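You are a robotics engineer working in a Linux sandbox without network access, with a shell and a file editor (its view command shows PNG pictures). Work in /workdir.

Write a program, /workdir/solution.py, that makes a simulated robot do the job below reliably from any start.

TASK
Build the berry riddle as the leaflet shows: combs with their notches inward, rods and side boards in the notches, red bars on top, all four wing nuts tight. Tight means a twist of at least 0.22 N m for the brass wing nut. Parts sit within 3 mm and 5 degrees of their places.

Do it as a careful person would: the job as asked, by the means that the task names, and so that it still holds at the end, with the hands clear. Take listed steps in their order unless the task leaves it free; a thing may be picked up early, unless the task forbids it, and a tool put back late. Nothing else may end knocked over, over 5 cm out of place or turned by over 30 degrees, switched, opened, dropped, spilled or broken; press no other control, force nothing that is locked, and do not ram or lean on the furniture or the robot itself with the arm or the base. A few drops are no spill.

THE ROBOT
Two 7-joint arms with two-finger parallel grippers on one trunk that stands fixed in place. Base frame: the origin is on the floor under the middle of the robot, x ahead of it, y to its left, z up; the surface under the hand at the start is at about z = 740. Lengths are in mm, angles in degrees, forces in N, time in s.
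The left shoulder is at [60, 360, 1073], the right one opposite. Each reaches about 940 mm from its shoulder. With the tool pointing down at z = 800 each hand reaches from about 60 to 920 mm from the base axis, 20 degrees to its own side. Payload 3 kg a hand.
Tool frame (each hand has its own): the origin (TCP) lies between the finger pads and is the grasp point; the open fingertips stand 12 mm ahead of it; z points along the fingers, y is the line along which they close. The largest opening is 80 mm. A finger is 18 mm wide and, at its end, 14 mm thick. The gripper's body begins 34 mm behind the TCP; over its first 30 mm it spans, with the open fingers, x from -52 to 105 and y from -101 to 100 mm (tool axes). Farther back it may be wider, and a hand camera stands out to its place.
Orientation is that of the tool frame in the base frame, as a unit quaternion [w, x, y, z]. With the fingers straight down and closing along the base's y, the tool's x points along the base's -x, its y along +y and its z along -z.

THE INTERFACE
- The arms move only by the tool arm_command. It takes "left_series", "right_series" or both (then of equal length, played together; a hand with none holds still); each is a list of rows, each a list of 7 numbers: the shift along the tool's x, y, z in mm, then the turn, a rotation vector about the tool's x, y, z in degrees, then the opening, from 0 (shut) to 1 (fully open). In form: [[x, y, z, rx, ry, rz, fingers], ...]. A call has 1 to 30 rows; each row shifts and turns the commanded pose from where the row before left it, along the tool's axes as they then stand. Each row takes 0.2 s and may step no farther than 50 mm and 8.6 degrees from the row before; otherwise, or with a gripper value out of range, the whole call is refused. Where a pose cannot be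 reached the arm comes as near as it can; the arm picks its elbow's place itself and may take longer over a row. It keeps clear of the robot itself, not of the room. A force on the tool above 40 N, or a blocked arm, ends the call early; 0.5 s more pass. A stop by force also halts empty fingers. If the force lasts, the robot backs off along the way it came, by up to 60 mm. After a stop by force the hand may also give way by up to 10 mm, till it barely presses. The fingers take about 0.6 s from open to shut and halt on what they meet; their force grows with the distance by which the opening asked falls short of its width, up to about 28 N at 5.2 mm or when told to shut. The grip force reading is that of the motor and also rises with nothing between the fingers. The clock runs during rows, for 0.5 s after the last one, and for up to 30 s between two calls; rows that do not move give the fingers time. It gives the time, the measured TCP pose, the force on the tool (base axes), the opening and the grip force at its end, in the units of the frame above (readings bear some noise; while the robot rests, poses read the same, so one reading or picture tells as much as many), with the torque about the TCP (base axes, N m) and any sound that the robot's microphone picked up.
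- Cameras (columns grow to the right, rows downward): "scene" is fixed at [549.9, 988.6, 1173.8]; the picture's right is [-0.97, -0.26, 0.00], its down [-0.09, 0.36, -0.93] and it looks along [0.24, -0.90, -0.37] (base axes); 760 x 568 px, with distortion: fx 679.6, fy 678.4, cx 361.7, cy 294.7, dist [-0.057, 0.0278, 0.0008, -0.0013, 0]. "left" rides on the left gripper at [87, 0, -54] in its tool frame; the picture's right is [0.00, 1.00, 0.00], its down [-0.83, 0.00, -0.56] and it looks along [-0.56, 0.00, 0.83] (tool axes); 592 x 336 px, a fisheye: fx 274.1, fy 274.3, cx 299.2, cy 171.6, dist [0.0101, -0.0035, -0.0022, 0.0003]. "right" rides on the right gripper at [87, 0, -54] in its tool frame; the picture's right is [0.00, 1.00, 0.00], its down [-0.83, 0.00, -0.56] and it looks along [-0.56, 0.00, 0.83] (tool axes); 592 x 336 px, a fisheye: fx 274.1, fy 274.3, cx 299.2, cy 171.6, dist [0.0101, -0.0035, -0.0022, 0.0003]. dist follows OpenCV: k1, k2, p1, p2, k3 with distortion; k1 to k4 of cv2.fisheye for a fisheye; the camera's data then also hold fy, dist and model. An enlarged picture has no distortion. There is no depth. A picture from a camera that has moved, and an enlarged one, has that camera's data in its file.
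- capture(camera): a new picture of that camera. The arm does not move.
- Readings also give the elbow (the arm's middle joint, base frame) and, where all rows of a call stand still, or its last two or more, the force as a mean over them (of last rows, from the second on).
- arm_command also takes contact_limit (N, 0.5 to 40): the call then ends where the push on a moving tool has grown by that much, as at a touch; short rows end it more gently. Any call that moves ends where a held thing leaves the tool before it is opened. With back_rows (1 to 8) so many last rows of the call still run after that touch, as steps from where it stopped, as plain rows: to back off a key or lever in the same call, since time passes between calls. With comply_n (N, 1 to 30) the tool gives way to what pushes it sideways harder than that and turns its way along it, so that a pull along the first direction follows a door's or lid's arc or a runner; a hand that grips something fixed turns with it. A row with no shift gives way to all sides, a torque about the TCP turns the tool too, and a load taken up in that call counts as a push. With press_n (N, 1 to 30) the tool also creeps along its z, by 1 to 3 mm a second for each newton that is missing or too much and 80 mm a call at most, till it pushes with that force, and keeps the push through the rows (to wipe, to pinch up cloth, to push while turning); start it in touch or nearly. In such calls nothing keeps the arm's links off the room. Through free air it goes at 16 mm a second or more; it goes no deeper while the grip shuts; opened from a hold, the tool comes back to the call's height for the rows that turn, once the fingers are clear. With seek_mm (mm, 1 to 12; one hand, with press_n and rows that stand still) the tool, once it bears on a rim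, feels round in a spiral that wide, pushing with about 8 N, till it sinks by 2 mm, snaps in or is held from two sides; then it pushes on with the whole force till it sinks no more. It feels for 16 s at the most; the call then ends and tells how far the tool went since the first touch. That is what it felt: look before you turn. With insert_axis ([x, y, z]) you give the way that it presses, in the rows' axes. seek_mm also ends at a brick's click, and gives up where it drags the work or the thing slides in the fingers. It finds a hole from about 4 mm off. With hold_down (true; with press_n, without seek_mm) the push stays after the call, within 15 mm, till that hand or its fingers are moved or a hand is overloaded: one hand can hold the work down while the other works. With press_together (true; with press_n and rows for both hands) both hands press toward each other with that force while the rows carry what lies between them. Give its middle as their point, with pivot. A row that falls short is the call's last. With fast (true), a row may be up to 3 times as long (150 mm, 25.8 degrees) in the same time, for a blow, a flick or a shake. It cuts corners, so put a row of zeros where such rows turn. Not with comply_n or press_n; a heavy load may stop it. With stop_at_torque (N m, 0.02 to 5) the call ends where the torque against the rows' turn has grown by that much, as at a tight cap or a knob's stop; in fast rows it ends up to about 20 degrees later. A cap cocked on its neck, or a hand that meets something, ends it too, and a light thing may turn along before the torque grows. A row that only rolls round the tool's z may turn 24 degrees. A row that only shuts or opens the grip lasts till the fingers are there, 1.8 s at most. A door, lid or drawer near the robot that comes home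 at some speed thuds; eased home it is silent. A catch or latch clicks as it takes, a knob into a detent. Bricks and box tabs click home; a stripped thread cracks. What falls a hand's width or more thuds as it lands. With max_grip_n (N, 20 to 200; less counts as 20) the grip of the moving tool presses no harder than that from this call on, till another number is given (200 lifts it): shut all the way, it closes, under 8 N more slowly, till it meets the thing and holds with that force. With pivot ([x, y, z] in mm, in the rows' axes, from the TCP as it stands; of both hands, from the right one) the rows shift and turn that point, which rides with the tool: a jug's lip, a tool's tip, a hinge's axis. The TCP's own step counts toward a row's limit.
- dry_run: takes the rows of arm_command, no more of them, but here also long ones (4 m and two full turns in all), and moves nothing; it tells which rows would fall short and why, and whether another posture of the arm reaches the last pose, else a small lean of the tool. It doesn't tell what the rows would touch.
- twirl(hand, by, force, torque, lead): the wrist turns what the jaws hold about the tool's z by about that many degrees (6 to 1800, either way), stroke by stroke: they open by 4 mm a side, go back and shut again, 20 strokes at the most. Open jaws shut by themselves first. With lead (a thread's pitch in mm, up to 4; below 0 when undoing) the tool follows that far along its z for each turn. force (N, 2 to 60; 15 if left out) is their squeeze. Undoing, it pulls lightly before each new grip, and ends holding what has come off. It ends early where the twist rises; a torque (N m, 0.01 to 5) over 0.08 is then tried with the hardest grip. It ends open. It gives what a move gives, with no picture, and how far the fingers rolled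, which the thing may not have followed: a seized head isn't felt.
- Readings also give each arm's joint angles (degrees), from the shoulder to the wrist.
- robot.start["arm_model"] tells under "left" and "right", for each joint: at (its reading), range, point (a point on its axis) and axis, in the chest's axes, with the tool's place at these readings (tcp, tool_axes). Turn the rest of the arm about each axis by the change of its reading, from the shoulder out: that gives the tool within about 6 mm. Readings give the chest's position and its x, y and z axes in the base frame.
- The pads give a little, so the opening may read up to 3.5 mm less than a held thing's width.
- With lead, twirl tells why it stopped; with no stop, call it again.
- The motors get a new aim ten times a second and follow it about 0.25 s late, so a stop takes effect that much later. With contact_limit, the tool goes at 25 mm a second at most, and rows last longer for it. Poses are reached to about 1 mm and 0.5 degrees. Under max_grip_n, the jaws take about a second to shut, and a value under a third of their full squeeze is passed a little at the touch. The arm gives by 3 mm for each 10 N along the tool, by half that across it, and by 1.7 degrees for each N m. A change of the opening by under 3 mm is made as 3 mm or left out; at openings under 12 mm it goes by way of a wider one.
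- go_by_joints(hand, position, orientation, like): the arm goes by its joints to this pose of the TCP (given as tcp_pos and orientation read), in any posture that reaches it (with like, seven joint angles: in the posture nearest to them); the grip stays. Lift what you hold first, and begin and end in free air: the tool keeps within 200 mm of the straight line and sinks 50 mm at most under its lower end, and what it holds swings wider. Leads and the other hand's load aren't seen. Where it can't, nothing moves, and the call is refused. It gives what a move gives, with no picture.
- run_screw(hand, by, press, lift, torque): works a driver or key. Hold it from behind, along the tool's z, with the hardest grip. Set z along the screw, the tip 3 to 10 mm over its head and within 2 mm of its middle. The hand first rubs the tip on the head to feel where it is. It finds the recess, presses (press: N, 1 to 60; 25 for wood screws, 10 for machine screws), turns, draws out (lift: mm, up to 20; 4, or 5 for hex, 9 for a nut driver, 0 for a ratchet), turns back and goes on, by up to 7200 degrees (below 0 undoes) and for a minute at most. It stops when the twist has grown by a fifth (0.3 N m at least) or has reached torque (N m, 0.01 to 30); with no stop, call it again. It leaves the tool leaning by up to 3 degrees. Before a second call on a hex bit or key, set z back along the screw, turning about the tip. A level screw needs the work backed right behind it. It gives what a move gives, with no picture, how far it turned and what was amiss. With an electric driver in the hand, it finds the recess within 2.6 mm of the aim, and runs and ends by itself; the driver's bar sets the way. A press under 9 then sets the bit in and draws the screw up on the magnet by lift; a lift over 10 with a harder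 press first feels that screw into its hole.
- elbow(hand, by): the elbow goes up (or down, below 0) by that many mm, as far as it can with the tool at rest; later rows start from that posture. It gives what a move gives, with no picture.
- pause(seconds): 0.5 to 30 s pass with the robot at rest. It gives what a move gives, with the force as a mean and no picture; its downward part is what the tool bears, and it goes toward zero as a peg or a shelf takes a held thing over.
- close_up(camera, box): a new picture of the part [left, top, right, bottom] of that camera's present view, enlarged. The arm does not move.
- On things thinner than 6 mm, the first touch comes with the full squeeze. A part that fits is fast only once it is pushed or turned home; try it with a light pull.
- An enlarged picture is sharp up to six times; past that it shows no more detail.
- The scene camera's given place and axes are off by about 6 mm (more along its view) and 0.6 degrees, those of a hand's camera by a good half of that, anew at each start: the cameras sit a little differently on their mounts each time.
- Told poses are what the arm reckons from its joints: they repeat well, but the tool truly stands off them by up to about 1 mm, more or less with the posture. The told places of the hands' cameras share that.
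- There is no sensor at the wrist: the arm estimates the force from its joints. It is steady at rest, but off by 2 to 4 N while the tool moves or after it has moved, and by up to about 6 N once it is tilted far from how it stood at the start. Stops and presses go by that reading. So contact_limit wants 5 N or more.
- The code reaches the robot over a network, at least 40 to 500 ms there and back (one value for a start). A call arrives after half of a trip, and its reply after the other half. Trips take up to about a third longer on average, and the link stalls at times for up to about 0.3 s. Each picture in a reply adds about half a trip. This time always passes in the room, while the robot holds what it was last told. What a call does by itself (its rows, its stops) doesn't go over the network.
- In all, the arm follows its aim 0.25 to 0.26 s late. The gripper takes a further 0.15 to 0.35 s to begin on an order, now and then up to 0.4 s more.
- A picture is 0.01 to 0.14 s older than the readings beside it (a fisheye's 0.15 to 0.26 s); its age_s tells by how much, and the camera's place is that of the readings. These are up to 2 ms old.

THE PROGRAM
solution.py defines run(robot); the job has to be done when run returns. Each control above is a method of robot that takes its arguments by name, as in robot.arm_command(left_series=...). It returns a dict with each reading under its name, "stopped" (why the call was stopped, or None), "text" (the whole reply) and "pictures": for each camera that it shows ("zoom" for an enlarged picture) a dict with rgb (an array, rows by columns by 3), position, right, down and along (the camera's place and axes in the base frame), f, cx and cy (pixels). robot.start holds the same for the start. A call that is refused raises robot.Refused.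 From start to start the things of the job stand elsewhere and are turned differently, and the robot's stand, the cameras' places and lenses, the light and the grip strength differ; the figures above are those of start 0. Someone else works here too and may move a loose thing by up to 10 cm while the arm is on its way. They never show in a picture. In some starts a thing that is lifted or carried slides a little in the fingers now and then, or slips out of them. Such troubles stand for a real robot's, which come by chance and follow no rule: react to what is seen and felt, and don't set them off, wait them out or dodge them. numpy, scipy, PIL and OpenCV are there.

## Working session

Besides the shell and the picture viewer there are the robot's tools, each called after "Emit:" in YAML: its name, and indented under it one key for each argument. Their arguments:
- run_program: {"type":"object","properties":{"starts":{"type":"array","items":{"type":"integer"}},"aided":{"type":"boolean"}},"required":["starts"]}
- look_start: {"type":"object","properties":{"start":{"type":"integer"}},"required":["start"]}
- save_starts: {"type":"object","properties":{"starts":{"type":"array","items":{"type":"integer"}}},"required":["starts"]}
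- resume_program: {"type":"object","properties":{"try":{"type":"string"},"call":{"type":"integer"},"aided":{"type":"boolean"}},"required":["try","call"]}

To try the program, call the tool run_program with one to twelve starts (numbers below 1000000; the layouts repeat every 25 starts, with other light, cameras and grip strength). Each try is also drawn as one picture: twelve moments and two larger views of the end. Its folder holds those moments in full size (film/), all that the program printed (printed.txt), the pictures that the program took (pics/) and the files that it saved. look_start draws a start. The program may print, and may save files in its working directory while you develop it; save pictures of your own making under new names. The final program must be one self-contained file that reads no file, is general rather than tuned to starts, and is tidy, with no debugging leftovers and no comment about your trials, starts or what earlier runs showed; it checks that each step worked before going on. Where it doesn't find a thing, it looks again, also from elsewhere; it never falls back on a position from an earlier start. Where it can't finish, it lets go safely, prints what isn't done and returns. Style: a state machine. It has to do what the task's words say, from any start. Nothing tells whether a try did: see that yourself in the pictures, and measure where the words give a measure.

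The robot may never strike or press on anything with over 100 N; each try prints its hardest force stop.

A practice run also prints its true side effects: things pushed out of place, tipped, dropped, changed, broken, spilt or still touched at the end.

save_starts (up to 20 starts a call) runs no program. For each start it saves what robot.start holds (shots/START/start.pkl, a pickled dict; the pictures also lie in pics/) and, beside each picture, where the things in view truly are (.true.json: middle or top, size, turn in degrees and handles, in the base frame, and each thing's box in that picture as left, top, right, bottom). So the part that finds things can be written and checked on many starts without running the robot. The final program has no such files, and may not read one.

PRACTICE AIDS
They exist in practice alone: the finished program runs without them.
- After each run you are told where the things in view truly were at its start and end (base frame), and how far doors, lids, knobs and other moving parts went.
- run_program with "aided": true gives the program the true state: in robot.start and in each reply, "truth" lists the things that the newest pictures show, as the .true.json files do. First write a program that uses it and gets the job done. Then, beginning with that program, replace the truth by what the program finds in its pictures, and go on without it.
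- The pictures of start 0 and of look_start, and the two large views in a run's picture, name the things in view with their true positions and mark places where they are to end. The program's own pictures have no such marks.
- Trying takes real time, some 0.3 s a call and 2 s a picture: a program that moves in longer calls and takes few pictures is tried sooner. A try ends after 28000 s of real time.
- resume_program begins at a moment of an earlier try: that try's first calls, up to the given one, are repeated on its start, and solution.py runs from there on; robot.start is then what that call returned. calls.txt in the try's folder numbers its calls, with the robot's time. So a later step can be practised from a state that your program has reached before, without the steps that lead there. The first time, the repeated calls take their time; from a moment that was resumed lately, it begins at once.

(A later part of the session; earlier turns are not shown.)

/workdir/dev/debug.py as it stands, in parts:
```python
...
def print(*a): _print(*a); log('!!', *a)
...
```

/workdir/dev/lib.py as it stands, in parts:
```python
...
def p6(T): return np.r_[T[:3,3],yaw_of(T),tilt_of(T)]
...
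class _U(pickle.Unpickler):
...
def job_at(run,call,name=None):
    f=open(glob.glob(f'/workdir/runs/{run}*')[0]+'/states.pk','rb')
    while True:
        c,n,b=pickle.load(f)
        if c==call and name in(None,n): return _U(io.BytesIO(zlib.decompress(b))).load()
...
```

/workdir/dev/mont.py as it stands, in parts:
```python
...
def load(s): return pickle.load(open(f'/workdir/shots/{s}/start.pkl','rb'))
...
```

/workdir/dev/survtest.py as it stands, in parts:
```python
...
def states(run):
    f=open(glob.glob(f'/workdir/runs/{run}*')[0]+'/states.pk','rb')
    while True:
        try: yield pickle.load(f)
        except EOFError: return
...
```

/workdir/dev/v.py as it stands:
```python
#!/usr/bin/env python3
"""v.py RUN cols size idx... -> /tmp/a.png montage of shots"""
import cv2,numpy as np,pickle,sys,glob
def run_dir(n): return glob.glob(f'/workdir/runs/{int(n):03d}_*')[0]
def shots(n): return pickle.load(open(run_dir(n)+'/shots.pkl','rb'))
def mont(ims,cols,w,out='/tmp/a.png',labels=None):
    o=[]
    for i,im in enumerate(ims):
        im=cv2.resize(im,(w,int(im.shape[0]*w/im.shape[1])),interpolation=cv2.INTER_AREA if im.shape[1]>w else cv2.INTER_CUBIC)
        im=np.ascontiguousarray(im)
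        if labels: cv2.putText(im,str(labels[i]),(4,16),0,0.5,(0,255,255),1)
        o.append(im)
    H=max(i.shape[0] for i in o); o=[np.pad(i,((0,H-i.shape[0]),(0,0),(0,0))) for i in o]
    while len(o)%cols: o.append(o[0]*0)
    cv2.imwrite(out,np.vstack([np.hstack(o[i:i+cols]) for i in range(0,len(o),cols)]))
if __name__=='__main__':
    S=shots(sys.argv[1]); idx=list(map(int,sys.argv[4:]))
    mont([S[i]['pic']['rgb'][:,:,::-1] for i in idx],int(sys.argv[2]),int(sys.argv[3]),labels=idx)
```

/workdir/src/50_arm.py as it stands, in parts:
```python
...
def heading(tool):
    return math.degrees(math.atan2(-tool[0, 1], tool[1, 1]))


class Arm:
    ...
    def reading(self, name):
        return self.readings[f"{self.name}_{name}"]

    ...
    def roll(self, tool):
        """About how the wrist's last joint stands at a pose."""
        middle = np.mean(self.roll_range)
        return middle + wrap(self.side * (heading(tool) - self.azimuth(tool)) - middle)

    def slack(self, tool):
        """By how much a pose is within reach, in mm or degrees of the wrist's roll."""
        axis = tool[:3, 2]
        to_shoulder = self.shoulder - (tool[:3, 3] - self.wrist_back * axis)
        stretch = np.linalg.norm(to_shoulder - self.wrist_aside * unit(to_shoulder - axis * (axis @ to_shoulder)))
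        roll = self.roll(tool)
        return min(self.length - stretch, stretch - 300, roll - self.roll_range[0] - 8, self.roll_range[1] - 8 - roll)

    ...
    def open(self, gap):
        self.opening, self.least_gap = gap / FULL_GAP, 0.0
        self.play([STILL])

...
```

```bash
cd /workdir; cat dev/debug.py dev/chaos.py dev/ev.sh dev/brief.sh; cat dev/lib.py | head -80
```

```text
# ================================================================ dev hooks
import pickle as _pk, os as _os, time as _time, traceback as _tb
RESUME = None
np.set_printoptions(precision=2, suppress=True, linewidth=220)
_LOG = open('log.txt', 'w', buffering=1); _G = dict(calls=0, views=0, t=0.0)
_print = print
def log(*a): _print(*a, file=_LOG)
def print(*a): _print(*a); log('!!', *a)
def _p(T): return np.r_[T[:3, 3], yaw_of(T), tilt_of(T)] if T is not None else None
class _Proxy:
    def __init__(self, r): self._r = r; self.start = r.start; self.Refused = r.Refused
    def __getattr__(self, n):
        def f(**k):
            _G['calls'] += 1; r = getattr(self._r, n)(**k); _G['t'] = r.get('time', _G['t'])
            if r.get('stopped'): log('    stop c%d' % _G['calls'], r['stopped'][:200])
            if 'ound' in r.get('text', '') and n != 'close_up':
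                log('    snd c%d' % _G['calls'], [l for l in r['text'].split('\n') if 'ound' in l])
            if 'truth' in r: _G['truth'] = r['truth']
            return r
        return f
_SH = {s.name: s for s in (BASE, BAR, COMB, ROD, BOARD, NUT, STUD)}
class _P(_pk.Pickler):
    def persistent_id(self, o):
        if isinstance(o, Shape): return ('shape', o.name)
        if isinstance(o, _Proxy): return ('robot', 0)
        if o is _G['robot'].Refused: return ('refused', 0)
        if isinstance(o, type) and o.__name__ in globals() and globals()[o.__name__] is o: return ('cls', o.__name__)
    def reducer_override(self, o):
        if type(o).__name__ in globals() and globals()[type(o).__name__] is type(o) and not isinstance(o, enum.Enum) and type(o).__name__ != 'Rotation':
            return (object.__new__, (type(o),), o.__dict__)
        return NotImplemented
class _U(_pk.Unpickler):
    def persistent_load(self, i): return _SH[i[1]] if i[0] == 'shape' else _G['robot'] if i[0] == 'robot' else _G['robot'].Refused if i[0] == 'refused' else globals()[i[1]]
_look = Arm.look
def _look2(self, *a, **k):
    v = _look(self, *a, **k); _G['views'] += 1; v.n = _G['views']; j = _G['job']
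    d = {k: x for k, x in v.__dict__.items() if k not in ('lab', 'rgb')}; d['png'] = cv2.imencode('.jpg', v.rgb, [1, 97, cv2.IMWRITE_JPEG_SAMPLING_FACTOR, cv2.IMWRITE_JPEG_SAMPLING_FACTOR_444])[1]
    d['parts'] = [(p.shape.name, p.pose) for p in j.bench.parts if p]; d['held'] = j.held; d['state'] = _G['state']
    d['part'] = j.move and j.move.part.shape.name; d['truth'] = _G.get('truth'); d['call'] = _G['calls']
    _pk.dump(d, _G['vf']); _G['vf'].flush(); return v
Arm.look = _look2
def _wrap(name):
    f = globals()[name]
    def g(views, shape, pose, *a, **k):
        _G['d'] = _G.get('d', 0) + 1
        try: r = f(views, shape, pose, *a, **k)
        finally: _G['d'] -= 1
        if not _G['d'] and not _G.get('quiet'): log('    %s v%d %s s%.2f n%d' % (name, views[0].n, shape.name, r.support, r.points), difference(pose, r.pose))
        if not _G['d'] and not _G.get('quiet'): _pk.dump((views[0].n, shape.name, r.pose), _G['vf'])
        return r
    globals()[name] = g
_wrap('fit'); _wrap('refine')
_find = Survey.find
def _find2(self, *a):
    _G['quiet'] = 1; r = _find(self, *a); _G['quiet'] = 0
    log('    found', len(r), '; '.join('%s %.0f %.0f %.0f y%.0f t%.0f' % (p.shape.name, *_p(p.pose)) for p in sorted(r, key=lambda p: not p.astray))); return r
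Survey.find = _find2
_align = Arm.align
def _align2(self, goal, *a):
    c = _G['calls']; e = difference(goal, self.pose); _align(self, goal, *a); log('    align', e, '->', difference(goal, self.pose), _G['calls'] - c)
Arm.align = _align2
_sink = Arm.sink
def _sink2(self, by, *a, **k):
    g = raised(self.aim, -by); r = _sink(self, by, *a, **k); log('    sink %.1f' % by, difference(g, self.pose), 'F', self.force); return r
Arm.sink = _sink2
_shut = Arm.shut
def _shut2(self, g):
    r = _shut(self, g)
    if _G['state'] != 'TIGHTEN' or not r: log('    shut %.1f -> %.1f' % (g, self.gap))
    return r
Arm.shut = _shut2
_turn = Job.turn_nut
def _turn2(self, *a, **k):
    r = _turn(self, *a, **k); m = self.arm; log('    turn', a[1], _p(m.pose)[:3], 'h%.0f' % heading(m.pose), 'F', m.force, 'T', m.twist, 'gap', m.gap, r, 't%.0f' % _G['t']); return r
Job.turn_nut = _turn2
_open = Arm.open
def _open2(self, g):
    t = self.twist; _open(self, g)
    if _G['state'] == 'TIGHTEN' and g: log('    opened: twist', t, '->', self.twist)
Arm.open = _open2
def run(robot):
    _G['robot'] = _Proxy(robot); _G['vf'] = open('views.pk', 'wb'); sf = open('states.pk', 'wb'); t0 = _time.time()
    if RESUME:
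        f = open(RESUME[0] + '/states.pk', 'rb'); _G['calls'] = RESUME[1]
        while True:
            c, name, blob = _pk.load(f)
            if c == RESUME[1] and (len(RESUME) < 3 or name == RESUME[2]): break
        import io, zlib; job = _U(io.BytesIO(zlib.decompress(blob))).load(); state = State[name]
        if 'patch_job' in globals(): patch_job(job)
    else: job, state = Job(_G['robot']), State.CALIBRATE
    _G['job'] = job
    while state:
        import io, zlib; b = io.BytesIO(); _P(b).dump(job); _pk.dump((_G['calls'], state.name, zlib.compress(b.getvalue(), 1)), sf); sf.flush()
        m = job.move; _G['state'] = state.name
        log('%s c%d t%.0f r%.0f' % (state.name, _G['calls'], _G['t'], _time.time() - t0), *(['%s %s at' % (m.arm.name, m.part.shape.name), _p(m.part.pose), 'to', _p(m.goal), 'grasp', inverse(m.grasp)[:3, 3], 'gap', m.gap, 'short', m.short, 'roll', m.roll] if state.name in ('PICK', 'DRAW_BASE') else []))
        try: state = job.step(state)
        except Exception: log(_tb.format_exc()); raise
    log('END c%d t%.0f r%.0f' % (_G['calls'], _G['t'], _time.time() - t0), job.arms[0].corrections and {k: difference(np.eye(4), v) for k, v in job.arms[0].corrections.items()})
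def _quiet(cls, name):
    f = getattr(cls, name) if cls else globals()[name]
    def g(*a):
        q = _G.get('quiet'); _G['quiet'] = 1; t = _time.time(); r = f(*a); _G['quiet'] = q
        if cls: log('    search v%d %s %.0fs' % (a[0].views[0].n, a[0].shape.name, _time.time() - t), [(_p(p.pose), round(roll_of(p.pose))) for p in r])
        elif not q and r is not a[2]: log('    reconsider v%d s%.2f -> s%.2f' % (a[0][0].n, a[2].support, r.support), _p(r.pose))
        return r
    setattr(cls, name, g) if cls else globals().update({name: g})
_quiet(Search, 'find'); _quiet(None, 'reconsider')
# dev only: lets go of the carried part at a random moment of the lift or the carry
CHAOS = dict(comb=0.5, rod=0.22, board=0.45, bar=0.6, nut=0.35); CHAOS_MAX = 7
_play = Arm.play; _pick = Job.pick
def _pick2(self):
    _G.setdefault('rng', np.random.default_rng(int(abs(self.bench.base.pose[0, 3]) * 1000 + _time.time()) % 2 ** 31)); r = _G['rng']; _G['drop'] = None
    if not self.move.part.astray and _G.get('drops', 0) < CHAOS_MAX and r.random() < CHAOS[self.move.part.shape.name]: _G['drop'] = int(r.integers(5, 30))
    return _pick(self)
Job.pick = _pick2
def _play2(self, steps, **k):
    if _G.get('drop') is not None and self.least_gap and _G['state'] in ('PICK', 'APPROACH', 'PARK', 'AIM') and not k:
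        n = _G['drop']
        if n >= len(steps) - 1: _G['drop'] = max(0, n - len(steps))
        else:
            _G['drop'] = None; _G['drops'] = _G.get('drops', 0) + 1; self.least_gap = 0.0
            _play(self, steps[:max(0, n - 3)]); self.opening = (self.gap + 8) / 80
            _play(self, steps[max(0, n - 3):n + 1]); self.opening = 0; _play(self, [STILL]); log('    CHAOS', _G['job'].move.part.shape.name, _p(self.pose))
            raise Setback(f"the part has slipped out of the {self.name} hand")
    return _play(self, steps, **k)
Arm.play = _play2
#!/bin/bash
# ev.sh RUN : only the events round setbacks and strays
d=$(ls -d /workdir/runs/$1* | head -1)
grep -E "CHAOS|^!!|search v|reconsider|^HAND|roll -?[1-9]|^END" $d/log.txt | sed -E 's/ +/ /g; s/\.[0-9]+//g; s/ grasp.*short [0-9]+//; s/array//; s/\[ /[/g; s/ t[0-9]+ r[0-9]+//' | cut -c1-${2:-130} | grep -v "slipped out" | uniq -c | sed -E 's/^ +1 +//; s/^ +//'
#!/bin/bash
# brief.sh RUN : one line per move
d=$(ls -d /workdir/runs/$1* | head -1)
grep "^[A-Z!]" $d/log.txt | sed -E 's/ +/ /g; s/\.[0-9]*//g; s/ grasp.*//' | awk '{printf "%s | ", ($1 ~ /!!|END/) ? substr($0,1,110) : ($1 ~ /PICK|DRAW/) ? $1" "$2" "$4" "$5" "$6" "$8 $9" "$10" "$11" "$12 : substr($1,1,3) $2} /CHOOSE/ {print ""}' | cut -c1-400
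import sys,glob; sys.path.insert(0,'/workdir/dev')
for _f in sorted(glob.glob('/workdir/src/*.py')): exec(compile(open(_f).read(),_f,'exec'))
from v import *
np.set_printoptions(precision=2,suppress=True,linewidth=200)
def draw(view,items,others=(),scale=1,im=None):
    if im is None: im=cv2.resize(view.rgb[:,:,::-1],None,fx=scale,fy=scale,interpolation=cv2.INTER_CUBIC).copy()
    for shape,pose in items:
        s=Scan(view,shape,pose,others)
        if not len(s.points): continue
        pl,w=s.peaks(2)
        for p,a,b in zip(s.pixels,pl,w):
            q=(p+0.5)*scale-0.5
            cv2.circle(im,(int(q[0]*16),int(q[1]*16)),14,(0,255,0) if abs(a)<1.2 and b>.25 else (255,0,255),-1,cv2.LINE_AA,4)
    return im
def p6(T): return np.r_[T[:3,3],yaw_of(T),tilt_of(T)]
def rect(view,T,u0,u1,v0,v1,s=8,grid=True):
    """picture of the plane z=0 of frame T"""
    us=np.arange(u0,u1,1/s); vs=np.arange(v1,v0,-1/s); U,Vv=np.meshgrid(us,vs)
    px,_=view.project(apply(T,np.c_[U.ravel(),Vv.ravel(),0*U.ravel()]))
    im=cv2.remap(view.rgb[:,:,::-1],px.reshape(*U.shape,2).astype(np.float32),None,cv2.INTER_CUBIC)
    if grid:
        im=im.copy()
        for u in range(int(np.ceil(u0)),int(u1)):
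            x=int(round((u-u0)*s)); cv2.line(im,(x,0),(x,10 if u%5==0 else 4),(255,255,255),1)
            if u%10==0: cv2.putText(im,str(u),(x-8,22),0,.35,(0,255,255),1)
        for v in range(int(np.ceil(v0)),int(v1)):
            y=int(round((v1-v)*s)); cv2.line(im,(0,y),(10 if v%5==0 else 4,y),(255,255,255),1)
            if v%10==0: cv2.putText(im,str(v),(12,y+3),0,.35,(0,255,255),1)
    return im
def edges_along(view,T,a,b,w,thr=2.0):
    a=np.array(a,float);b=np.array(b,float);w=np.array(w,float); L=np.linalg.norm(b-a); t=np.arange(0,L,0.05)
    P=a+np.outer(t/L,b-a); P=P[:,None]+np.linspace(-1,1,15)[None,:,None]*w
    px,_=view.project(apply(T,P.reshape(-1,3))); c=sample(view.lab,px.reshape(len(t),15,2)).mean(1)
    g=np.linalg.norm(ndimage.gaussian_filter1d(c,3,axis=0,order=1),axis=1)*20
    k=np.where((g>thr)&(g>=ndimage.maximum_filter1d(g,21)))[0]; ax=np.argmax(abs(b-a))
    return ' '.join('%.2f(%d)'%(P[i,7,ax],g[i]) for i in k)
import pickle
def load_views(path):
    out,truth=pickle.load(open(path,'rb')); cor={'left':np.eye(4),'right':np.eye(4)}; V=[]
    for tag,d in out:
        v=View.__new__(View); v.__dict__.update(d); v.corrections=cor; v.tag=tag
        v.lab=cv2.cvtColor(cv2.GaussianBlur(v.rgb.astype(np.float32)/255,(0,0),0.7),cv2.COLOR_RGB2Lab); V.append(v)
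    return V,truth,cor
NAMES={'riddle base':BASE,'birch rod':ROD,'notched comb':COMB,'side board':BOARD,'clamp bar':BAR,'brass wing nut':NUT}
def true_parts(truth):
    out=[]
    for t in truth:
        if t['name'] not in NAMES: continue
        s=NAMES[t['name']]; x,y,z=t['centre']
        out.append((s,flat_pose(x,y,z if s is ROD else z-t['size'][2]/2,t['yaw']+(90 if s in(COMB,BAR) else 0))))
    return out
SH={s.name:s for s in (BASE,BAR,COMB,ROD,BOARD,NUT,STUD)}; SH.update(studs=STUD,riddle=BASE)
def views(run):
    d=glob.glob(f'/workdir/runs/{run}*')[0]; f=open(d+'/views.pk','rb'); V={}
    while True:
        try: e=pickle.load(f)
        except EOFError: return V
        if isinstance(e,tuple): V[e[0]].fits.append((SH[e[1]],e[2])); continue
        v=LazyView.__new__(LazyView); v.__dict__.update(e); v.fits=[]; V[v.n]=v
class LazyView(View):
    def rgb(self): return cv2.imdecode(self.png,1)
    def lab(self): return cv2.cvtColor(cv2.GaussianBlur(self.rgb.astype(np.float32)/255,(0,0),0.7),cv2.COLOR_RGB2Lab)
def recal(V):
    cor=V[1].corrections={'left':np.eye(4),'right':np.eye(4)}
    for v in V.values(): v.corrections=cor
    for o in (1,6):
        vs=[V[i] for i in range(o,o+5)]; b=Survey(vs[:1]).find({BASE:1},[])[0]
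        F=[fit([v],BASE,b.pose,[14,14,7,2,2,2]) for v in vs]
        T,e=calibrate_camera(vs,BASE,flat_pose(*b.pose[:2,3],740,yaw_of(b.pose)),F)
        print([round(f.support,2) for f in F],p6(T),round(e,2),difference(np.eye(4),cor[vs[0].hand]))
import io,zlib,types
class _U(pickle.Unpickler):
    def persistent_load(self,i): return SH[i[1]] if i[0]=='shape' else types.SimpleNamespace(Refused=KeyError) if i[0]=='robot' else KeyError if i[0]=='refused' else globals()[i[1]]
def job_at(run,call,name=None):
    f=open(glob.glob(f'/workdir/runs/{run}*')[0]+'/states.pk','rb')
    while True:
        c,n,b=pickle.load(f)
        if c==call and name in(None,n): return _U(io.BytesIO(zlib.decompress(b))).load()
```

```bash
cd /workdir; dev/ev.sh 029_start51 160 | head -30; echo; dev/ev.sh 029_start52 160 | head -40
```

```text
CHAOS rod [679. 31. 915 89 179]
search v105 rod 4s [(([685, 33, 798, 71, 0]), 0)]
CHAOS board [677. -114 908 -90 179]
search v144 board 15s [(([677, -190, 774, 90, 16]), -1)]
search v144 nut 21s [(([655, -266, 740, -0, 1]), -2)]
!! PICK: the right hand was stopped: stopped in row 7 (right hand): the force on the tool changed by as much as was asked; the commanded pose now lies on the ro
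CHAOS bar [692 -110 907. -179 179]
CHAOS bar [652 -25 917 179 179]
search v193 bar 4s [(([686, -12 , 818, 179, 0]), 0)]
PICK c622 right bar at [756 -191 752. 1 90. ] to None roll 90
HAND_OVER c632
!! APPROACH: the left hand did not get where it was sent
CHAOS bar [731 179 897 52 179]
24 !! CHECK: the left hand did not get where it was sent
2 !! Not done: a bar is not in its place.
4 !! Not done: a nut is not in its place.
END c734 {'left': ([0, -0, 1, 0, -0, -0]), 'right': array([2, 1, 0, 0 , 0, 0 ])}

CHAOS board [674 77 885 92 179]
search v27 board 25s [(([671, 50, 743, 92, 88]), 88)]
PICK c81 right board at [671 50 743 92 88] to None roll 90
HAND_OVER c92
CHAOS comb [709 -132 899 -178 179]
PICK c231 right comb at [894 -201 760. 25 180. ] to None roll 180
HAND_OVER c242
PICK c271 left comb at [810 489 752. 179 90. ] to None roll 90
HAND_OVER c282
CHAOS rod [694 17 863 89 179]
search v125 rod 6s [(([914, -585, 805 , 113, 2]), 0)]
!! no way is found to fetch the next part
26 !! SEARCH: the right hand did not get where it was sent
6 !! Not done: a rod is not in its place.
2 !! Not done: a board is not in its place.
2 !! Not done: a bar is not in its place.
4 !! Not done: a nut is not in its place.
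END c948 {'left': ([-2, 0, 3, 0, -0, 0]), 'right': array([2, -1, 3, -0, -0. , 0])}
```

```bash
cd /workdir; grep -n "did not get" runs/029_start51/log.txt | head -2; awk '/HAND_OVER c632/{f=1} f{print; n++} n>42{exit}' runs/029_start51/log.txt | cut -c1-220; ls runs/029_start51; grep -n "" runs/029_start51/calls.txt | sed -n '655,675p' | cut -c1-250
```

```text
730:!! APPROACH: the left hand did not get where it was sent
770:!! CHECK: the left hand did not get where it was sent
HAND_OVER c632 t1153 r1022
    fit v210 bar s0.99 n93 [ 0.   -0.67 -0.27  0.   -0.26  0.49]
    shut 24.0 -> 23.8
PARK c643 t1182 r1043
    fit v211 bar s0.94 n126 [ 2.24 -0.06 -0.76 -0.04 -0.16 -0.02]
    sink 48.4 [ 0.14  0.69  0.03 -0.13 -0.14  0.32] F [ 0.8  0.2 -0.1]
RECOVER c649 t1195 r1051
CHECK c650 t1196 r1052
    fit v212 riddle s0.89 n1778 [ 0.55 -0.64  0.09  0.09  0.09  0.01]
    refine v212 riddle s0.89 n1789 [ 0.03 -0.06  0.01  0.    0.   -0.  ]
    refine v212 comb s0.71 n225 [ 0.01  0.13  0.    0.    0.   -0.01]
    refine v212 comb s0.85 n665 [ 0.11  0.07 -0.   -0.   -0.    0.04]
    refine v212 rod s0.93 n446 [-0.35  0.07  0.01 -0.   -0.    0.  ]
    refine v212 rod s0.98 n429 [ 0.23 -0.09  0.02 -0.    0.    0.03]
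    refine v212 rod s0.98 n409 [-0.09 -0.06  0.    0.    0.    0.02]
    refine v212 rod s0.85 n383 [-0.1   0.01 -0.    0.   -0.    0.05]
    refine v212 rod s0.94 n442 [ 0.29 -0.1   0.02 -0.    0.    0.02]
    refine v212 rod s0.98 n406 [ 0.15  0.07  0.01 -0.   -0.    0.02]
    refine v212 rod s0.98 n409 [ 0.15  0.06  0.   -0.    0.    0.02]
    refine v212 board s0.89 n475 [ 0.16 -0.15 -0.02  0.14  0.01 -0.03]
    refine v212 board s0.98 n527 [-0.24  0.04 -0.02 -0.02 -0.    0.02]
    refine v212 bar s0.10 n29 [ 0.35  0.29 -0.   -0.03  0.    0.16]
    refine v212 bar s0.09 n50 [-0.15  1.29 -0.   -0.06  0.   -0.31]
SURVEY c654 t1202 r1059
    found 6 bar 801 247 740 y90 t0; bar 751 271 740 y90 t0; nut 733 -371 740 y-180 t0; nut 612 -373 740 y8 t0; nut 653 -226 740 y147 t0; nut 655 -266 740 y0 t0
CHOOSE c663 t1218 r1077
PICK c663 t1218 r1077 left bar at [750.66 271.39 740.    90.07   0.  ] to [680.38 120.74 792.01  -0.4    0.  ] grasp [-34.    0.   20.5] gap 33.0000000425333 short 0 roll 0
    fit v218 bar s1.00 n274 [ 0.16  0.46  0.25 -0.01  0.28 -0.12]
    refine v218 bar s1.00 n279 [ 0.05  0.01  0.   -0.    0.   -0.  ]
    fit v219 bar s1.00 n211 [-0.06  0.07 -0.01 -0.01  0.18  0.01]
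    refine v219 bar s1.00 n211 [ 0.16  0.   -0.   -0.    0.    0.  ]
    align [-1.01  0.44 -0.29 -0.32 -0.32  0.03] -> [-1.01  0.44 -0.29 -0.32 -0.32  0.03] 0
    sink 37.8 [-0.47  1.07 -0.39 -0.29 -0.36 -0.02] F [ 0.   1.2 -0.4]
    shut 24.0 -> 23.8
    fit v220 bar s0.86 n124 [-0.01 -0.07 -0.17 -0.29  0.09  0.  ]
APPROACH c674 t1240 r1091
!! APPROACH: the left hand did not get where it was sent
RECOVER c675 t1244 r1094
PARK c675 t1244 r1094
    fit v221 bar s0.88 n125 [-0.04 -0.01 -0.02  0.01  0.04 -0.  ]
    sink 48.4 [-0.03 -0.12 -0.59 -0.13 -0.13  0.12] F [-0.2  0.  -0.4]
RECOVER c681 t1254 r1104
CHECK c682 t1256 r1105
calls.txt
film
film.png
log.txt
pics
printed.txt
solution.py
states.pk
views.pk
655:655 1207.2 s arm_command
656:656 1207.4 s close_up
657:657 1210.1 s arm_command
658:658 1210.2 s close_up
659:659 1212.3 s arm_command
660:660 1215.4 s arm_command
661:661 1215.5 s close_up
662:662 1218.2 s arm_command
663:663 1218.4 s close_up
664:664 1225.3 s arm_command
665:665 1228.9 s arm_command
666:666 1229.0 s close_up
667:667 1231.2 s arm_command
668:668 1231.3 s close_up
669:669 1233.0 s arm_command
670:670 1235.8 s arm_command
671:671 1237.0 s arm_command
672:672 1238.4 s arm_command
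673:673 1240.3 s arm_command
674:674 1240.4 s close_up
675:675 1243.6 s arm_command
```

```bash
cd /workdir; awk '/CHAOS rod/{f=1} f{print; n++} n>60{exit}' runs/029_start52/log.txt | cut -c1-200 | grep -v "^    \(fit\|refine\)"
```

```text
    CHAOS rod [694.2   17.6  863.7   89.19 179.64]
!! AIM: the part has slipped out of the left hand
RECOVER c379 t967 r841
CHECK c380 t969 r842
SURVEY c384 t973 r847
    found 13 bar 855 -398 740 y22 t0; bar 812 -296 740 y1 t0; rod 771 304 758 y-0 t0; rod 771 347 758 y-0 t0; rod 770 222 758 y-0 t0; rod 770 182 758 y-0 t0; rod 770 263 758 y-0 t0; board 619 244 740 
SEARCH c393 t992 r874
    search v125 rod 6s [(array([ 914.35, -585.55,  805.2 ,  113.33,    2.63]), 0)]
CHOOSE c402 t1019 r892
!! no way is found to fetch the next part
RECOVER c402 t1019 r892
CHECK c402 t1019 r892
SURVEY c406 t1030 r898
    found 13 bar 812 -295 740 y1 t0; bar 855 -398 740 y22 t0; rod 770 347 758 y-0 t0; rod 770 263 758 y-0 t0; rod 770 182 758 y-0 t0; rod 770 304 758 y-0 t0; rod 770 222 758 y-0 t0; board 680 -460 740
SEARCH c415 t1050 r929
!! SEARCH: the right hand did not get where it was sent
RECOVER c422 t1074 r940
CHECK c422 t1074 r941
SURVEY c426 t1084 r950
    found 13 bar 855 -398 740 y22 t0; bar 812 -296 740 y1 t0; rod 770 182 758 y-0 t0; rod 770 263 758 y-0 t0; rod 770 222 758 y-0 t0; rod 770 304 758 y-0 t0; rod 770 347 758 y-0 t0; board 680 -460 740
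SEARCH c435 t1107 r977
!! SEARCH: the right hand did not get where it was sent
RECOVER c443 t1134 r987
CHECK c443 t1134 r988
```

```bash
cd /workdir; cat > /tmp/t.py <<'E'
from lib import *
import pickle
for run,c,n in (('029_start51',674,'APPROACH'),('029_start51',675,'RECOVER'),('029_start51',682,'CHECK'),('029_start52',415,'SEARCH'),('029_start52',422,'RECOVER')):
    j=job_at(run,c,n); a=j.arm
    print(run,c,a.name,p6(a.pose),heading(a.pose),a.reading('joint angles'),a.reading('elbow'),'roll',a.roll(a.pose),'slack',a.slack(a.pose))
    print('   ',a.readings['text'][:700])
f=open('/workdir/runs/029_start51/states.pk','rb')
L=[]
while True:
    try: c,n,b=pickle.load(f)
    except EOFError: break
    L.append((c,n))
print(L[-75:])
import json
s=pickle.load(open('/workdir/shots/0/start.pkl','rb')); print(s['arm_model']['left']['range'], s['arm_model']['right']['range'])
E
./py /tmp/t.py; sed -n 770,775p runs/029_start51/log.txt;  awk '/CHECK c682/{f=1} f{print; n++} n>42{exit}' runs/029_start51/log.txt | grep -v "^    \(fit\|refine\)" | cut -c1-200
```

```text
029_start51 674 left [750.6  305.5  885.5   89.92 179.77] -90.08075449236506 [141.3, -55.2, -123.1, 89.8, -50.2, 63.1, -59.4] [326.1, 484.2, 1216.1] roll -85.56915244552573 slack 114.86700375075554
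    time: 1240.3
left_tcp_pos: [750.6, 305.5, 885.5]
left_orientation: [0.002, 0.708, 0.707, 0.0]
left_wrist_force: [-0.1, 1.1, -0.9]
left_mean force: [-0.35, 1.09, -0.56]
left_wrist_torque: [0.14, -0.05, -0.21]
left_finger_gap: 23.8
left_gripper_force: 31.1
left_joint angles: [141.3, -55.2, -123.1, 89.8, -50.2, 63.1, -59.4]
left_elbow: [326.1, 484.2, 1216.1]
right_tcp_pos: [430.1, -428.7, 1059.7]
right_orientation: [0.0, 0.004, 1.0, 0.003]
right_wrist_force: [-0.2, -1.3, -0.1]
right_mean force: [-0.26, -1.02, -0.43]
right_wrist_torque: [0.27, -0.07, -0.25]
right_finger_gap: 79.9
right_gripper_force: 0.0
right_joint angles: [-75.3, -55.0, 55.3, 146.3, 43.9, 77.7, -47.1]
right_elbow: [66.9, -118.
029_start51 675 left [709.2   15.3  913.4    3.55 179.66] -176.4488308562842 [163.7, -83.5, -91.3, 73.7, -83.6, 90.3, -119.0] [385.0, 369.0, 1107.0] roll -148.48591873866138 slack 52.51408126133862
    time: 1243.6
left_tcp_pos: [709.2, 15.3, 913.4]
left_orientation: [0.0, 1.0, 0.031, 0.003]
left_wrist_force: [-0.5, 0.0, -1.2]
left_wrist_torque: [0.04, 0.03, -0.12]
left_finger_gap: 23.8
left_gripper_force: 30.6
left_joint angles: [163.7, -83.5, -91.3, 73.7, -83.6, 90.3, -119.0]
left_elbow: [385.0, 369.0, 1107.0]
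left hand out of reach, approached as far as the arm can: row 12 (row 12: joint 1 at its end (1 is at the shoulder); short by 14.0 mm and 4.0 degrees)
right_tcp_pos: [430.3, -428.8, 1059.6]
right_orientation: [0.0, 0.004, 1.0, 0.003]
right_wrist_force: [-0.7, -1.5, 0.0]
right_wrist_torque: [0.24, -0.06, -0.12]
right_finger_gap: 79.9
right_gripper_force: 0.1
right_joint angles: [-75
029_start51 682 left [749.8  305.7  884.7   89.84 179.64] -90.16254078244125 [132.6, -77.5, -99.0, 87.5, -76.7, 81.9, -52.1] [330.9, 533.9, 1129.0] roll -85.6622360135753 slack 113.93015898579335
    time: 1256.3
left_tcp_pos: [749.8, 305.7, 884.7]
left_orientation: [-0.001, 0.708, 0.706, -0.003]
left_wrist_force: [-0.3, 0.9, 0.4]
left_mean force: [-0.29, 0.93, 0.67]
left_wrist_torque: [0.2, 0.13, -0.05]
left_finger_gap: 32.8
left_gripper_force: 0.0
left_joint angles: [132.6, -77.5, -99.0, 87.5, -76.7, 81.9, -52.1]
left_elbow: [330.9, 533.9, 1129.0]
right_tcp_pos: [430.2, -428.7, 1059.6]
right_orientation: [0.0, 0.004, 1.0, 0.003]
right_wrist_force: [1.5, -0.8, 0.9]
right_mean force: [1.75, -0.79, 0.88]
right_wrist_torque: [0.17, 0.18, -0.2]
right_finger_gap: 79.9
right_gripper_force: 0.0
right_joint angles: [-75.2, -54.9, 55.3, 146.3, 43.9, 77.6, -47.1]
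right_elbow: [66.0, -119.1, 1292.
029_start52 415 right [ 694.8  -430.   1030.5  -179.89  180.  ] 0.11459152082900123 [-124.8, -60.7, 91.2, 96.7, 61.0, 85.8, -40.2] [285.9, -179.9, 1226.1] roll -6.416145550170711 slack 117.41614555017071
    time: 1049.5
left_tcp_pos: [430.3, 429.1, 1059.5]
left_orientation: [0.002, -0.002, 1.0, 0.0]
left_wrist_force: [0.7, 3.0, 2.9]
left_mean force: [0.74, 2.5, 2.45]
left_wrist_torque: [-0.23, 0.08, 0.12]
left_finger_gap: 80.0
left_gripper_force: 0.0
left_joint angles: [-139.0, 43.7, 133.4, 148.1, -32.6, 68.6, 16.9]
left_elbow: [-33.9, 520.7, 1341.0]
right_tcp_pos: [694.8, -430.0, 1030.5]
right_orientation: [0.0, -0.001, 1.0, 0.0]
right_wrist_force: [0.8, 1.4, 1.9]
right_mean force: [0.44, 0.79, 1.63]
right_wrist_torque: [-0.09, -0.11, -0.34]
right_finger_gap: 80.0
right_gripper_force: 0.0
right_joint angles: [-124.8, -60.7, 91.2, 96.7, 61.0, 85.8, -40.2]
right_elbow: [285.9, -179.9, 1226.1]
ri
029_start52 422 right [ 745.4  -659.4   970.3  -179.89  179.89] 0.11459163542044565 [-163.9, -75.5, 94.8, 65.9, 74.8, 91.7, -49.5] [378.0, -354.1, 1144.9] roll -23.718529724088256 slack 51.01200163976398
    time: 1074.3
left_tcp_pos: [430.5, 429.1, 1059.6]
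left_orientation: [0.002, -0.003, 1.0, 0.0]
left_wrist_force: [2.4, 1.3, 0.7]
left_wrist_torque: [-0.12, 0.37, 0.03]
left_finger_gap: 80.0
left_gripper_force: 0.0
left_joint angles: [-139.0, 43.7, 133.4, 148.0, -32.7, 68.6, 17.0]
left_elbow: [-33.9, 522.0, 1341.0]
right_tcp_pos: [745.4, -659.4, 970.3]
right_orientation: [0.0, -0.001, 1.0, 0.001]
right_wrist_force: [-1.3, -0.3, 2.1]
right_wrist_torque: [0.13, -0.24, -0.2]
right_finger_gap: 80.0
right_gripper_force: 0.0
right_joint angles: [-163.9, -75.5, 94.8, 65.9, 74.8, 91.7, -49.5]
right_elbow: [378.0, -354.1, 1144.9]
right hand out of reach, approached as far as the arm can: row 3 (row 3: 
[(573, 'SURVEY'), (582, 'SEARCH'), (591, 'CHOOSE'), (591, 'PICK'), (602, 'PARK'), (608, 'RECOVER'), (609, 'CHECK'), (613, 'SURVEY'), (622, 'CHOOSE'), (622, 'PICK'), (632, 'HAND_OVER'), (643, 'PARK'), (649, 'RECOVER'), (650, 'CHECK'), (654, 'SURVEY'), (663, 'CHOOSE'), (663, 'PICK'), (674, 'APPROACH'), (675, 'RECOVER'), (675, 'PARK'), (681, 'RECOVER'), (682, 'CHECK'), (686, 'SURVEY'), (695, 'CHOOSE'), (695, 'PICK'), (706, 'APPROACH'), (709, 'RECOVER'), (709, 'CHECK'), (710, 'RECOVER'), (710, 'CHECK'), (711, 'RECOVER'), (711, 'CHECK'), (712, 'RECOVER'), (712, 'CHECK'), (713, 'RECOVER'), (713, 'CHECK'), (714, 'RECOVER'), (714, 'CHECK'), (715, 'RECOVER'), (715, 'CHECK'), (716, 'RECOVER'), (716, 'CHECK'), (717, 'RECOVER'), (717, 'CHECK'), (718, 'RECOVER'), (718, 'CHECK'), (719, 'RECOVER'), (719, 'CHECK'), (720, 'RECOVER'), (720, 'CHECK'), (721, 'RECOVER'), (721, 'CHECK'), (722, 'RECOVER'), (722, 'CHECK'), (723, 'RECOVER'), (723, 'CHECK'), (724, 'RECOVER'), (724, 'CHECK'), (725, 'RECOVER'), (725, 'CHECK'), (726, 'RECOVER'), (726, 'CHECK'), (727, 'RECOVER'), (727, 'CHECK'), (728, 'RECOVER'), (728, 'CHECK'), (729, 'RECOVER'), (729, 'CHECK'),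 (730, 'RECOVER'), (730, 'CHECK'), (731, 'RECOVER'), (731, 'CHECK'), (732, 'RECOVER'), (732, 'CHECK'), (733, 'FINISH')]
[[-164.0, 164.0], [-99.0, 99.0], [-164.0, 164.0], [6.0, 174.0], [-164.0, 164.0], [-33.0, 179.0], [-209.0, 119.0]] [[-164.0, 164.0], [-99.0, 99.0], [-164.0, 164.0], [6.0, 174.0], [-164.0, 164.0], [-33.0, 179.0], [-209.0, 119.0]]
!! CHECK: the left hand did not get where it was sent
RECOVER c710 t1306 r1143
CHECK c710 t1306 r1143
!! CHECK: the left hand did not get where it was sent
RECOVER c711 t1307 r1143
CHECK c711 t1307 r1143
CHECK c682 t1256 r1105
SURVEY c686 t1261 r1111
    found 6 bar 750 271 740 y90 t0; bar 801 246 740 y89 t0; nut 733 -371 740 y-180 t0; nut 613 -373 740 y8 t0; nut 656 -266 740 y0 t0; nut 653 -226 740 y147 t0
CHOOSE c695 t1278 r1127
PICK c695 t1278 r1128 left bar at [749.94 271.16 739.99  89.74   0.  ] to [680.05 119.77 792.09  -0.6    0.  ] grasp [-34.    0.   20.5] gap 33.00000002860216 short 0 roll 0
    align [ 0.51 -0.61 -0.11  0.16 -0.   -0.02] -> [ 0.51 -0.61 -0.11  0.16 -0.   -0.02] 0
    sink 37.6 [ 0.51 -0.06 -0.62  0.09  0.12 -0.02] F [-0.9  0.9 -0.6]
    shut 24.0 -> 23.8
APPROACH c706 t1299 r1139
    CHAOS bar [731.5  179.4  897.8   52.1  179.89]
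!! APPROACH: the part has slipped out of the left hand
RECOVER c709 t1302 r1141
CHECK c709 t1302 r1141
!! CHECK: the left hand did not get where it was sent
RECOVER c710 t1306 r1143
CHECK c710 t1306 r1143
!! CHECK: the left hand did not get where it was sent
RECOVER c711 t1307 r1143
CHECK c711 t1307 r1143
!! CHECK: the left hand did not get where it was sent
RECOVER c712 t1308 r1144
CHECK c712 t1308 r1144
```

```bash
cd /workdir; cat > /tmp/t.py <<'E'
from lib import *
from lib import _U
import pickle,sys
for run in sys.argv[1:]:
    f=open(glob.glob(f'/workdir/runs/{run}*')[0]+'/states.pk','rb'); out=[]; last=None
    while True:
        try: c,n,b=pickle.load(f)
        except EOFError: break
        if n not in ('CHOOSE',): continue
        j=_U(io.BytesIO(zlib.decompress(b))).load()
        a=j.arm; q=a.reading('joint angles'); 
        out.append('%d%s(%d,%d,%d|%d)'%(c,a.name[0],q[0],q[1],q[2],q[4]))
    print(run,' '.join(out))
E
./py /tmp/t.py 026_start15 026_start19 026_start23 026_start27 029_start51 029_start52
```

```text
026_start15 31l(-42,22,47|-17) 50r(-5,30,-4|2) 69l(-50,28,54|-34) 91l(-117,-30,101|33) 118r(33,35,3|-2) 144r(2,49,31|-25) 173l(-125,-54,134|39) 197l(-125,-53,135|38) 223l(-125,-54,134|39) 248l(-125,-54,134|38) 271l(-120,-60,122|50) 294l(-119,-60,122|50) 325l(-120,-60,123|49) 351l(-120,-60,122|50) 376r(-6,32,38|-25) 403r(19,37,20|-15) 430r(19,37,21|-15) 451l(-121,-50,95|50) 523r(14,51,36|-33) 600r(-15,31,40|-31) 674r(-6,55,36|-34) 693r(-19,34,29|27) 764l(-124,-70,117|61)
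026_start19 31l(-23,17,24|-7) 50r(-12,27,15|-4) 69l(-28,19,32|-16) 91l(-49,11,44|-9) 118r(9,46,21|-17) 144r(9,46,20|-17) 169l(-7,56,49|-42) 192r(-13,16,13|-4) 217l(-7,55,48|-41) 244l(-7,55,48|-41) 270l(-7,56,48|-41) 294l(-7,56,48|-42) 317l(-7,56,49|-42) 342l(-8,56,50|-43) 367l(-7,56,49|-42) 400r(10,27,19|-11) 427r(32,35,4|-2) 454r(3,49,30|-25) 523r(0,27,24|-17) 594r(35,44,7|-6) 664r(4,51,20|-18) 692r(-23,29,30|-131) 767l(-125,-68,120|57)
026_start23 31l(-27,18,28|-9) 43l(-41,10,35|-6) 62r(0,57,-10|9) 81l(-41,23,45|-26) 103l(-137,-38,120|32) 130r(43,36,-8|6) 156r(10,46,19|-16) 181l(-11,61,58|-51) 207l(-11,60,57|-50) 231l(-12,61,58|-51) 255l(-12,61,58|-51) 278l(-12,61,59|-52) 301l(-12,61,59|-52) 324l(-12,61,59|-52) 356l(-12,61,58|-51) 381r(3,29,27|-17) 420r(27,36,10|-7) 452r(28,36,9|-6) 521r(26,24,-2|1) 593r(43,44,-2|2) 670r(8,50,14|-13) 694r(-28,29,35|-130) 768l(-126,-66,123|54)
026_start27 31l(-24,17,25|-8) 49l(-38,23,42|-24) 68r(-24,29,11|-1) 89l(-67,17,64|-18) 116r(32,36,4|-3) 142r(3,49,30|-25) 168l(-11,60,57|-50) 192l(-11,60,57|-50) 216l(-11,61,57|-51) 240l(-11,61,58|-51) 263l(-12,61,58|-52) 286l(-11,60,57|-50) 309l(-11,60,57|-51) 338l(-11,60,57|-50) 364r(8,28,21|-13) 391r(31,36,5|-4) 418r(31,36,5|-4) 491r(19,48,28|-25) 571r(-3,27,27|-21) 648r(0,53,26|-24) 667r(-30,30,45|-10) 740l(-127,-66,124|53)
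029_start51 31l(-25,7,24|-3) 50r(-17,26,6|-3) 69l(-33,20,35|-19) 90r(-14,24,16|-7) 117r(19,38,21|-16) 143r(-5,56,46|-40) 168l(5,46,26|-21) 192l(4,46,27|-22) 216l(4,46,27|-22) 240l(4,46,26|-21) 263l(3,47,28|-23) 286l(4,46,27|-22) 321l(19,45,20|-15) 352l(-12,6,11|-1) 376r(-100,-46,119|46) 408l(13,44,14|-11) 444r(-108,-54,104|55) 474l(-11,6,9|-1) 507r(-98,-48,116|49) 527l(-15,6,13|-1) 554l(-21,2,14|0) 591r(-100,-56,103|57) 622r(-129,-50,101|49) 663r(-129,-49,103|48) 695r(-129,-53,99|52)
029_start52 31l(-24,6,22|-3) 50r(-22,28,11|-7) 81l(12,39,23|-16) 117r(-142,-31,129|25) 138r(-142,-26,128|22) 159l(11,10,-10|2) 181l(7,6,-9|1) 209r(-123,-54,131|41) 231l(4,6,-6|0) 271r(-128,-57,95|57) 312l(-63,14,65|-14) 339r(-91,-70,100|70) 365l(-8,59,54|-47) 402l(-122,-58,132|39)
```

```bash
cd /workdir
dev/ev.sh 029_start55 170 | head -50; awk '/!! PARK: the nut met/{if(!n)s=NR; n++} END{print s}' runs/029_start55/log.txt
```

```text
!! PICK: the comb is not where it was
CHAOS comb [645 118. 864 -179 179]
search v56 comb 33s [(([670, 196, 767, 9, 56]), 56)]
search v56 board 41s [(([533, 285, 779 , 90, 73]), 73)]
PICK c168 left board at [533 285 779 90 73] to None roll 90
reconsider v61 s0 -> s0 [546 289 778. 90 180. ]
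!! PICK: the board is not where it was
search v68 comb 26s []
search v68 board 17s []
search v68 board 11s []
search v72 comb 20s [(([671, 184, 764, -170, 19]), 19)]
search v72 board 35s []
search v72 board 33s []
search v76 board 54s []
search v76 board 38s []
search v80 board 25s [(([823, 156, 789, -121 , 77]), 77)]
search v80 board 36s [(([730, -398, 742, 0, 19]), 20)]
PICK c220 left board at [823 156 789 -121 77] to None roll 90
!! PICK: the board is not where it was
search v91 comb 50s [(([672, 184 , 764, -170, 19]), 19)]
CHAOS comb [799 -159 885 -90 169]
CHAOS comb [648 29 915 -179 179]
search v124 comb 34s [(([685, 43, 791, 0, 175]), 176)]
PICK c338 left comb at [685 43 791 0 175] to None roll 180
HAND_OVER c348
PICK c378 right comb at [820 -133 752. 90 90. ] to None roll 90
HAND_OVER c389
CHAOS rod [705 208 900 135 179]
2 !! PICK: a rod has been moved
CHAOS rod [662 39 863 90 179]
CHAOS rod [663 34 915 90 179]
search v251 rod 4s []
search v259 rod 5s []
search v263 rod 5s []
search v267 rod 3s []
search v271 rod 4s []
search v275 rod 4s [(([651, 136, 758, -0, 0]), 0)]
CHAOS board [640 345. 884 90. 179]
search v289 rod 3s []
search v293 rod 4s [(([668, -5, 796, 91, 0]), 0)]
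2 !! PARK: the nut met something over the table
!! PARK: row 1 steps farther than a row can; nothing moved
!! PARK: the nut met something over the table
!! PARK: row 1 steps farther than a row can; nothing moved
!! PARK: the nut met something over the table
!! PARK: row 1 steps farther than a row can; nothing moved
!! PARK: the nut met something over the table
!! PARK: row 1 steps farther than a row can; nothing moved
!! PARK: the nut met something over the table
!! PARK: row 1 steps farther than a row can; nothing moved
1107
```

```bash
cd /workdir; sed -n 1080,1125p runs/029_start55/log.txt | cut -c1-200 | grep -v "refine v"; echo; awk '/^PICK/{p=$0} /!! PICK: the comb is not/{print p; exit}' runs/029_start55/log.txt | cut -c1-200; grep -n -B8 -m1 "the comb is not where" runs/029_start55/log.txt | cut -c1-200
```

```text
PARK c1234 t2756 r2931
    fit v381 nut s0.44 n52 [ 0.21 -0.14 -2.34 -0.95 -0.39 -4.26]
    fit v381 nut s0.41 n50 [-0.6  -0.08  1.41 -0.1   2.01  2.14]
    fit v381 nut s0.11 n17 [-0.51 -0.01  0.06  0.07  0.83 12.39]
    fit v381 nut s0.07 n12 [ 0.   -0.01 -1.16  0.31 -2.1   3.28]
    fit v381 nut s0.62 n71 [ 0.36  0.11 -2.44  0.11 -0.22 -0.13]
    sink 48.4 [ 0.36  0.22 -0.32  0.03 -0.02  0.13] F [0.6 0.1 0.8]
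    fit v382 nut s0.76 n120 [-0.16  0.16 -0.82  0.5   0.21 -0.39]
CHOOSE c1242 t2769 r2940
PICK c1242 t2769 r2941 left nut at [ 619.85 -196.49  740.     59.75    0.  ] to [ 630. -172.  740.   60.    0.] grasp [-5.97  0.   14.18] gap 28.500000010910274 short 0 roll 0
    fit v383 nut s0.98 n85 [ 1.44  0.49 -0.19 -0.08 -0.01 -0.44]
    fit v384 nut s0.93 n121 [-0.12  0.21 -0.2   0.15  0.08 -0.21]
    align [-0.31 -0.59  0.2  -0.22  0.06  0.07] -> [-0.31 -0.59  0.2  -0.22  0.06  0.07] 0
    sink 43.4 [ 0.5  -0.1   0.07 -0.17  0.12  0.11] F [ 1.1 -3.8  3.2]
    shut 16.5 -> 14.4
    fit v385 nut s0.72 n87 [-0.65  0.3   2.01  0.02  4.87 -2.01]
PARK c1253 t2792 r2957
    fit v386 nut s0.72 n82 [-0.13  0.    0.01 -0.    0.8   0.01]
    stop c1257 stopped in row 11 (left hand): the force on the tool changed by as much as was asked; the commanded pose now lies on the row's line, as far along as the tool got
    sink 48.4 [ 2.32 -0.13 -2.61 -0.12  0.17  0.05] F [ 0.8 -4.   1.9]
PARK c1257 t2799 r2963
    fit v387 nut s0.76 n87 [ 0.74 -0.04  0.7  -0.01 -3.9  -0.17]
    stop c1261 stopped in row 11 (left hand): the force on the tool changed by as much as was asked; the commanded pose now lies on the row's line, as far along as the tool got
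    sink 48.4 [ 2.62 -0.27 -2.32  0.25 -0.01 -0.2 ] F [ 1.  -3.9  1.9]
!! PARK: the nut met something over the table
RECOVER c1261 t2806 r2970
PARK c1261 t2806 r2970
    fit v388 nut s0.73 n84 [-0.53 -0.02 -0.25 -0.1   2.8   0.06]
    sink 48.4 [ 14.02  -3.41 -12.99   0.02   0.1    0.01] F [ 0.9 -3.  -0.2]
PARK c1265 t2812 r2977
    fit v389 nut s0.76 n85 [ 0.79 -0.06  0.68 -0.03 -4.16 -0.18]
    stop c1269 stopped in row 11 (left hand): the force on the tool changed by as much as was asked; the commanded pose now lies on the row's line, as far along as the tool got
    sink 48.4 [ 2.24 -0.04 -2.91 -0.23  0.01  0.22] F [-0.3 -3.5  2.2]
!! PARK: the nut met something over the table
RECOVER c1269 t2819 r2984
PARK c1269 t2819 r2985
!! PARK: row 1 steps farther than a row can; nothing moved
RECOVER c1271 t2822 r2988
PARK c1271 t2822 r2988
    fit v390 nut s0.78 n88 [-0.27  0.   -0.39 -0.01  1.5   0.05]
    sink 48.4 [ 5.78 -0.79 -6.36 -0.11 -0.31 -0.65] F [ 0.6 -3.3  1.3]
PARK c1275 t2829 r2994
    fit v391 nut s0.75 n83 [ 0.3  -0.01  0.37  0.03 -1.39 -0.08]

PICK c90 t195 r232 right comb at [ 832.72 -238.81  740.01 -177.82    0.  ] to [ 679.4   118.85  771.98 -179.76    0.  ] grasp [-34.   0.  15.] gap 33.00000000569545 short 0 roll 0
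63-    refine v28 base s0.71 n1225 [ 0.06  0.04 -0.02 -0.    0.   -0.01]
64-    found 17 bar 834 -364 740 y173 t0; bar 845 -291 740 y6 t0; comb 833 -239 740 y-178 t0; comb 818 -188 740 y-2 t0; rod 770 389 758 y0 t0; rod 758 475 746 y13 t0; rod 763 306 758 y0 t0; rod 769 34
65-CHOOSE c90 t195 r231
66-PICK c90 t195 r232 right comb at [ 832.72 -238.81  740.01 -177.82    0.  ] to [ 679.4   118.85  771.98 -179.76    0.  ] grasp [-34.   0.  15.] gap 33.00000000569545 short 0 roll 0
67-    fit v32 comb s0.99 n450 [-0.01  0.71 -0.72 -0.11 -0.02  0.05]
68-    refine v32 comb s0.98 n451 [ 0.21  0.03 -0.01 -0.   -0.    0.01]
69-    fit v33 comb s0.05 n18 [ 0.81 -0.44  0.18  0.    0.03 -0.11]
70-    refine v33 comb s0.05 n18 [-0.22 -0.07  0.    0.    0.   -0.05]
71:!! PICK: the comb is not where it was
```

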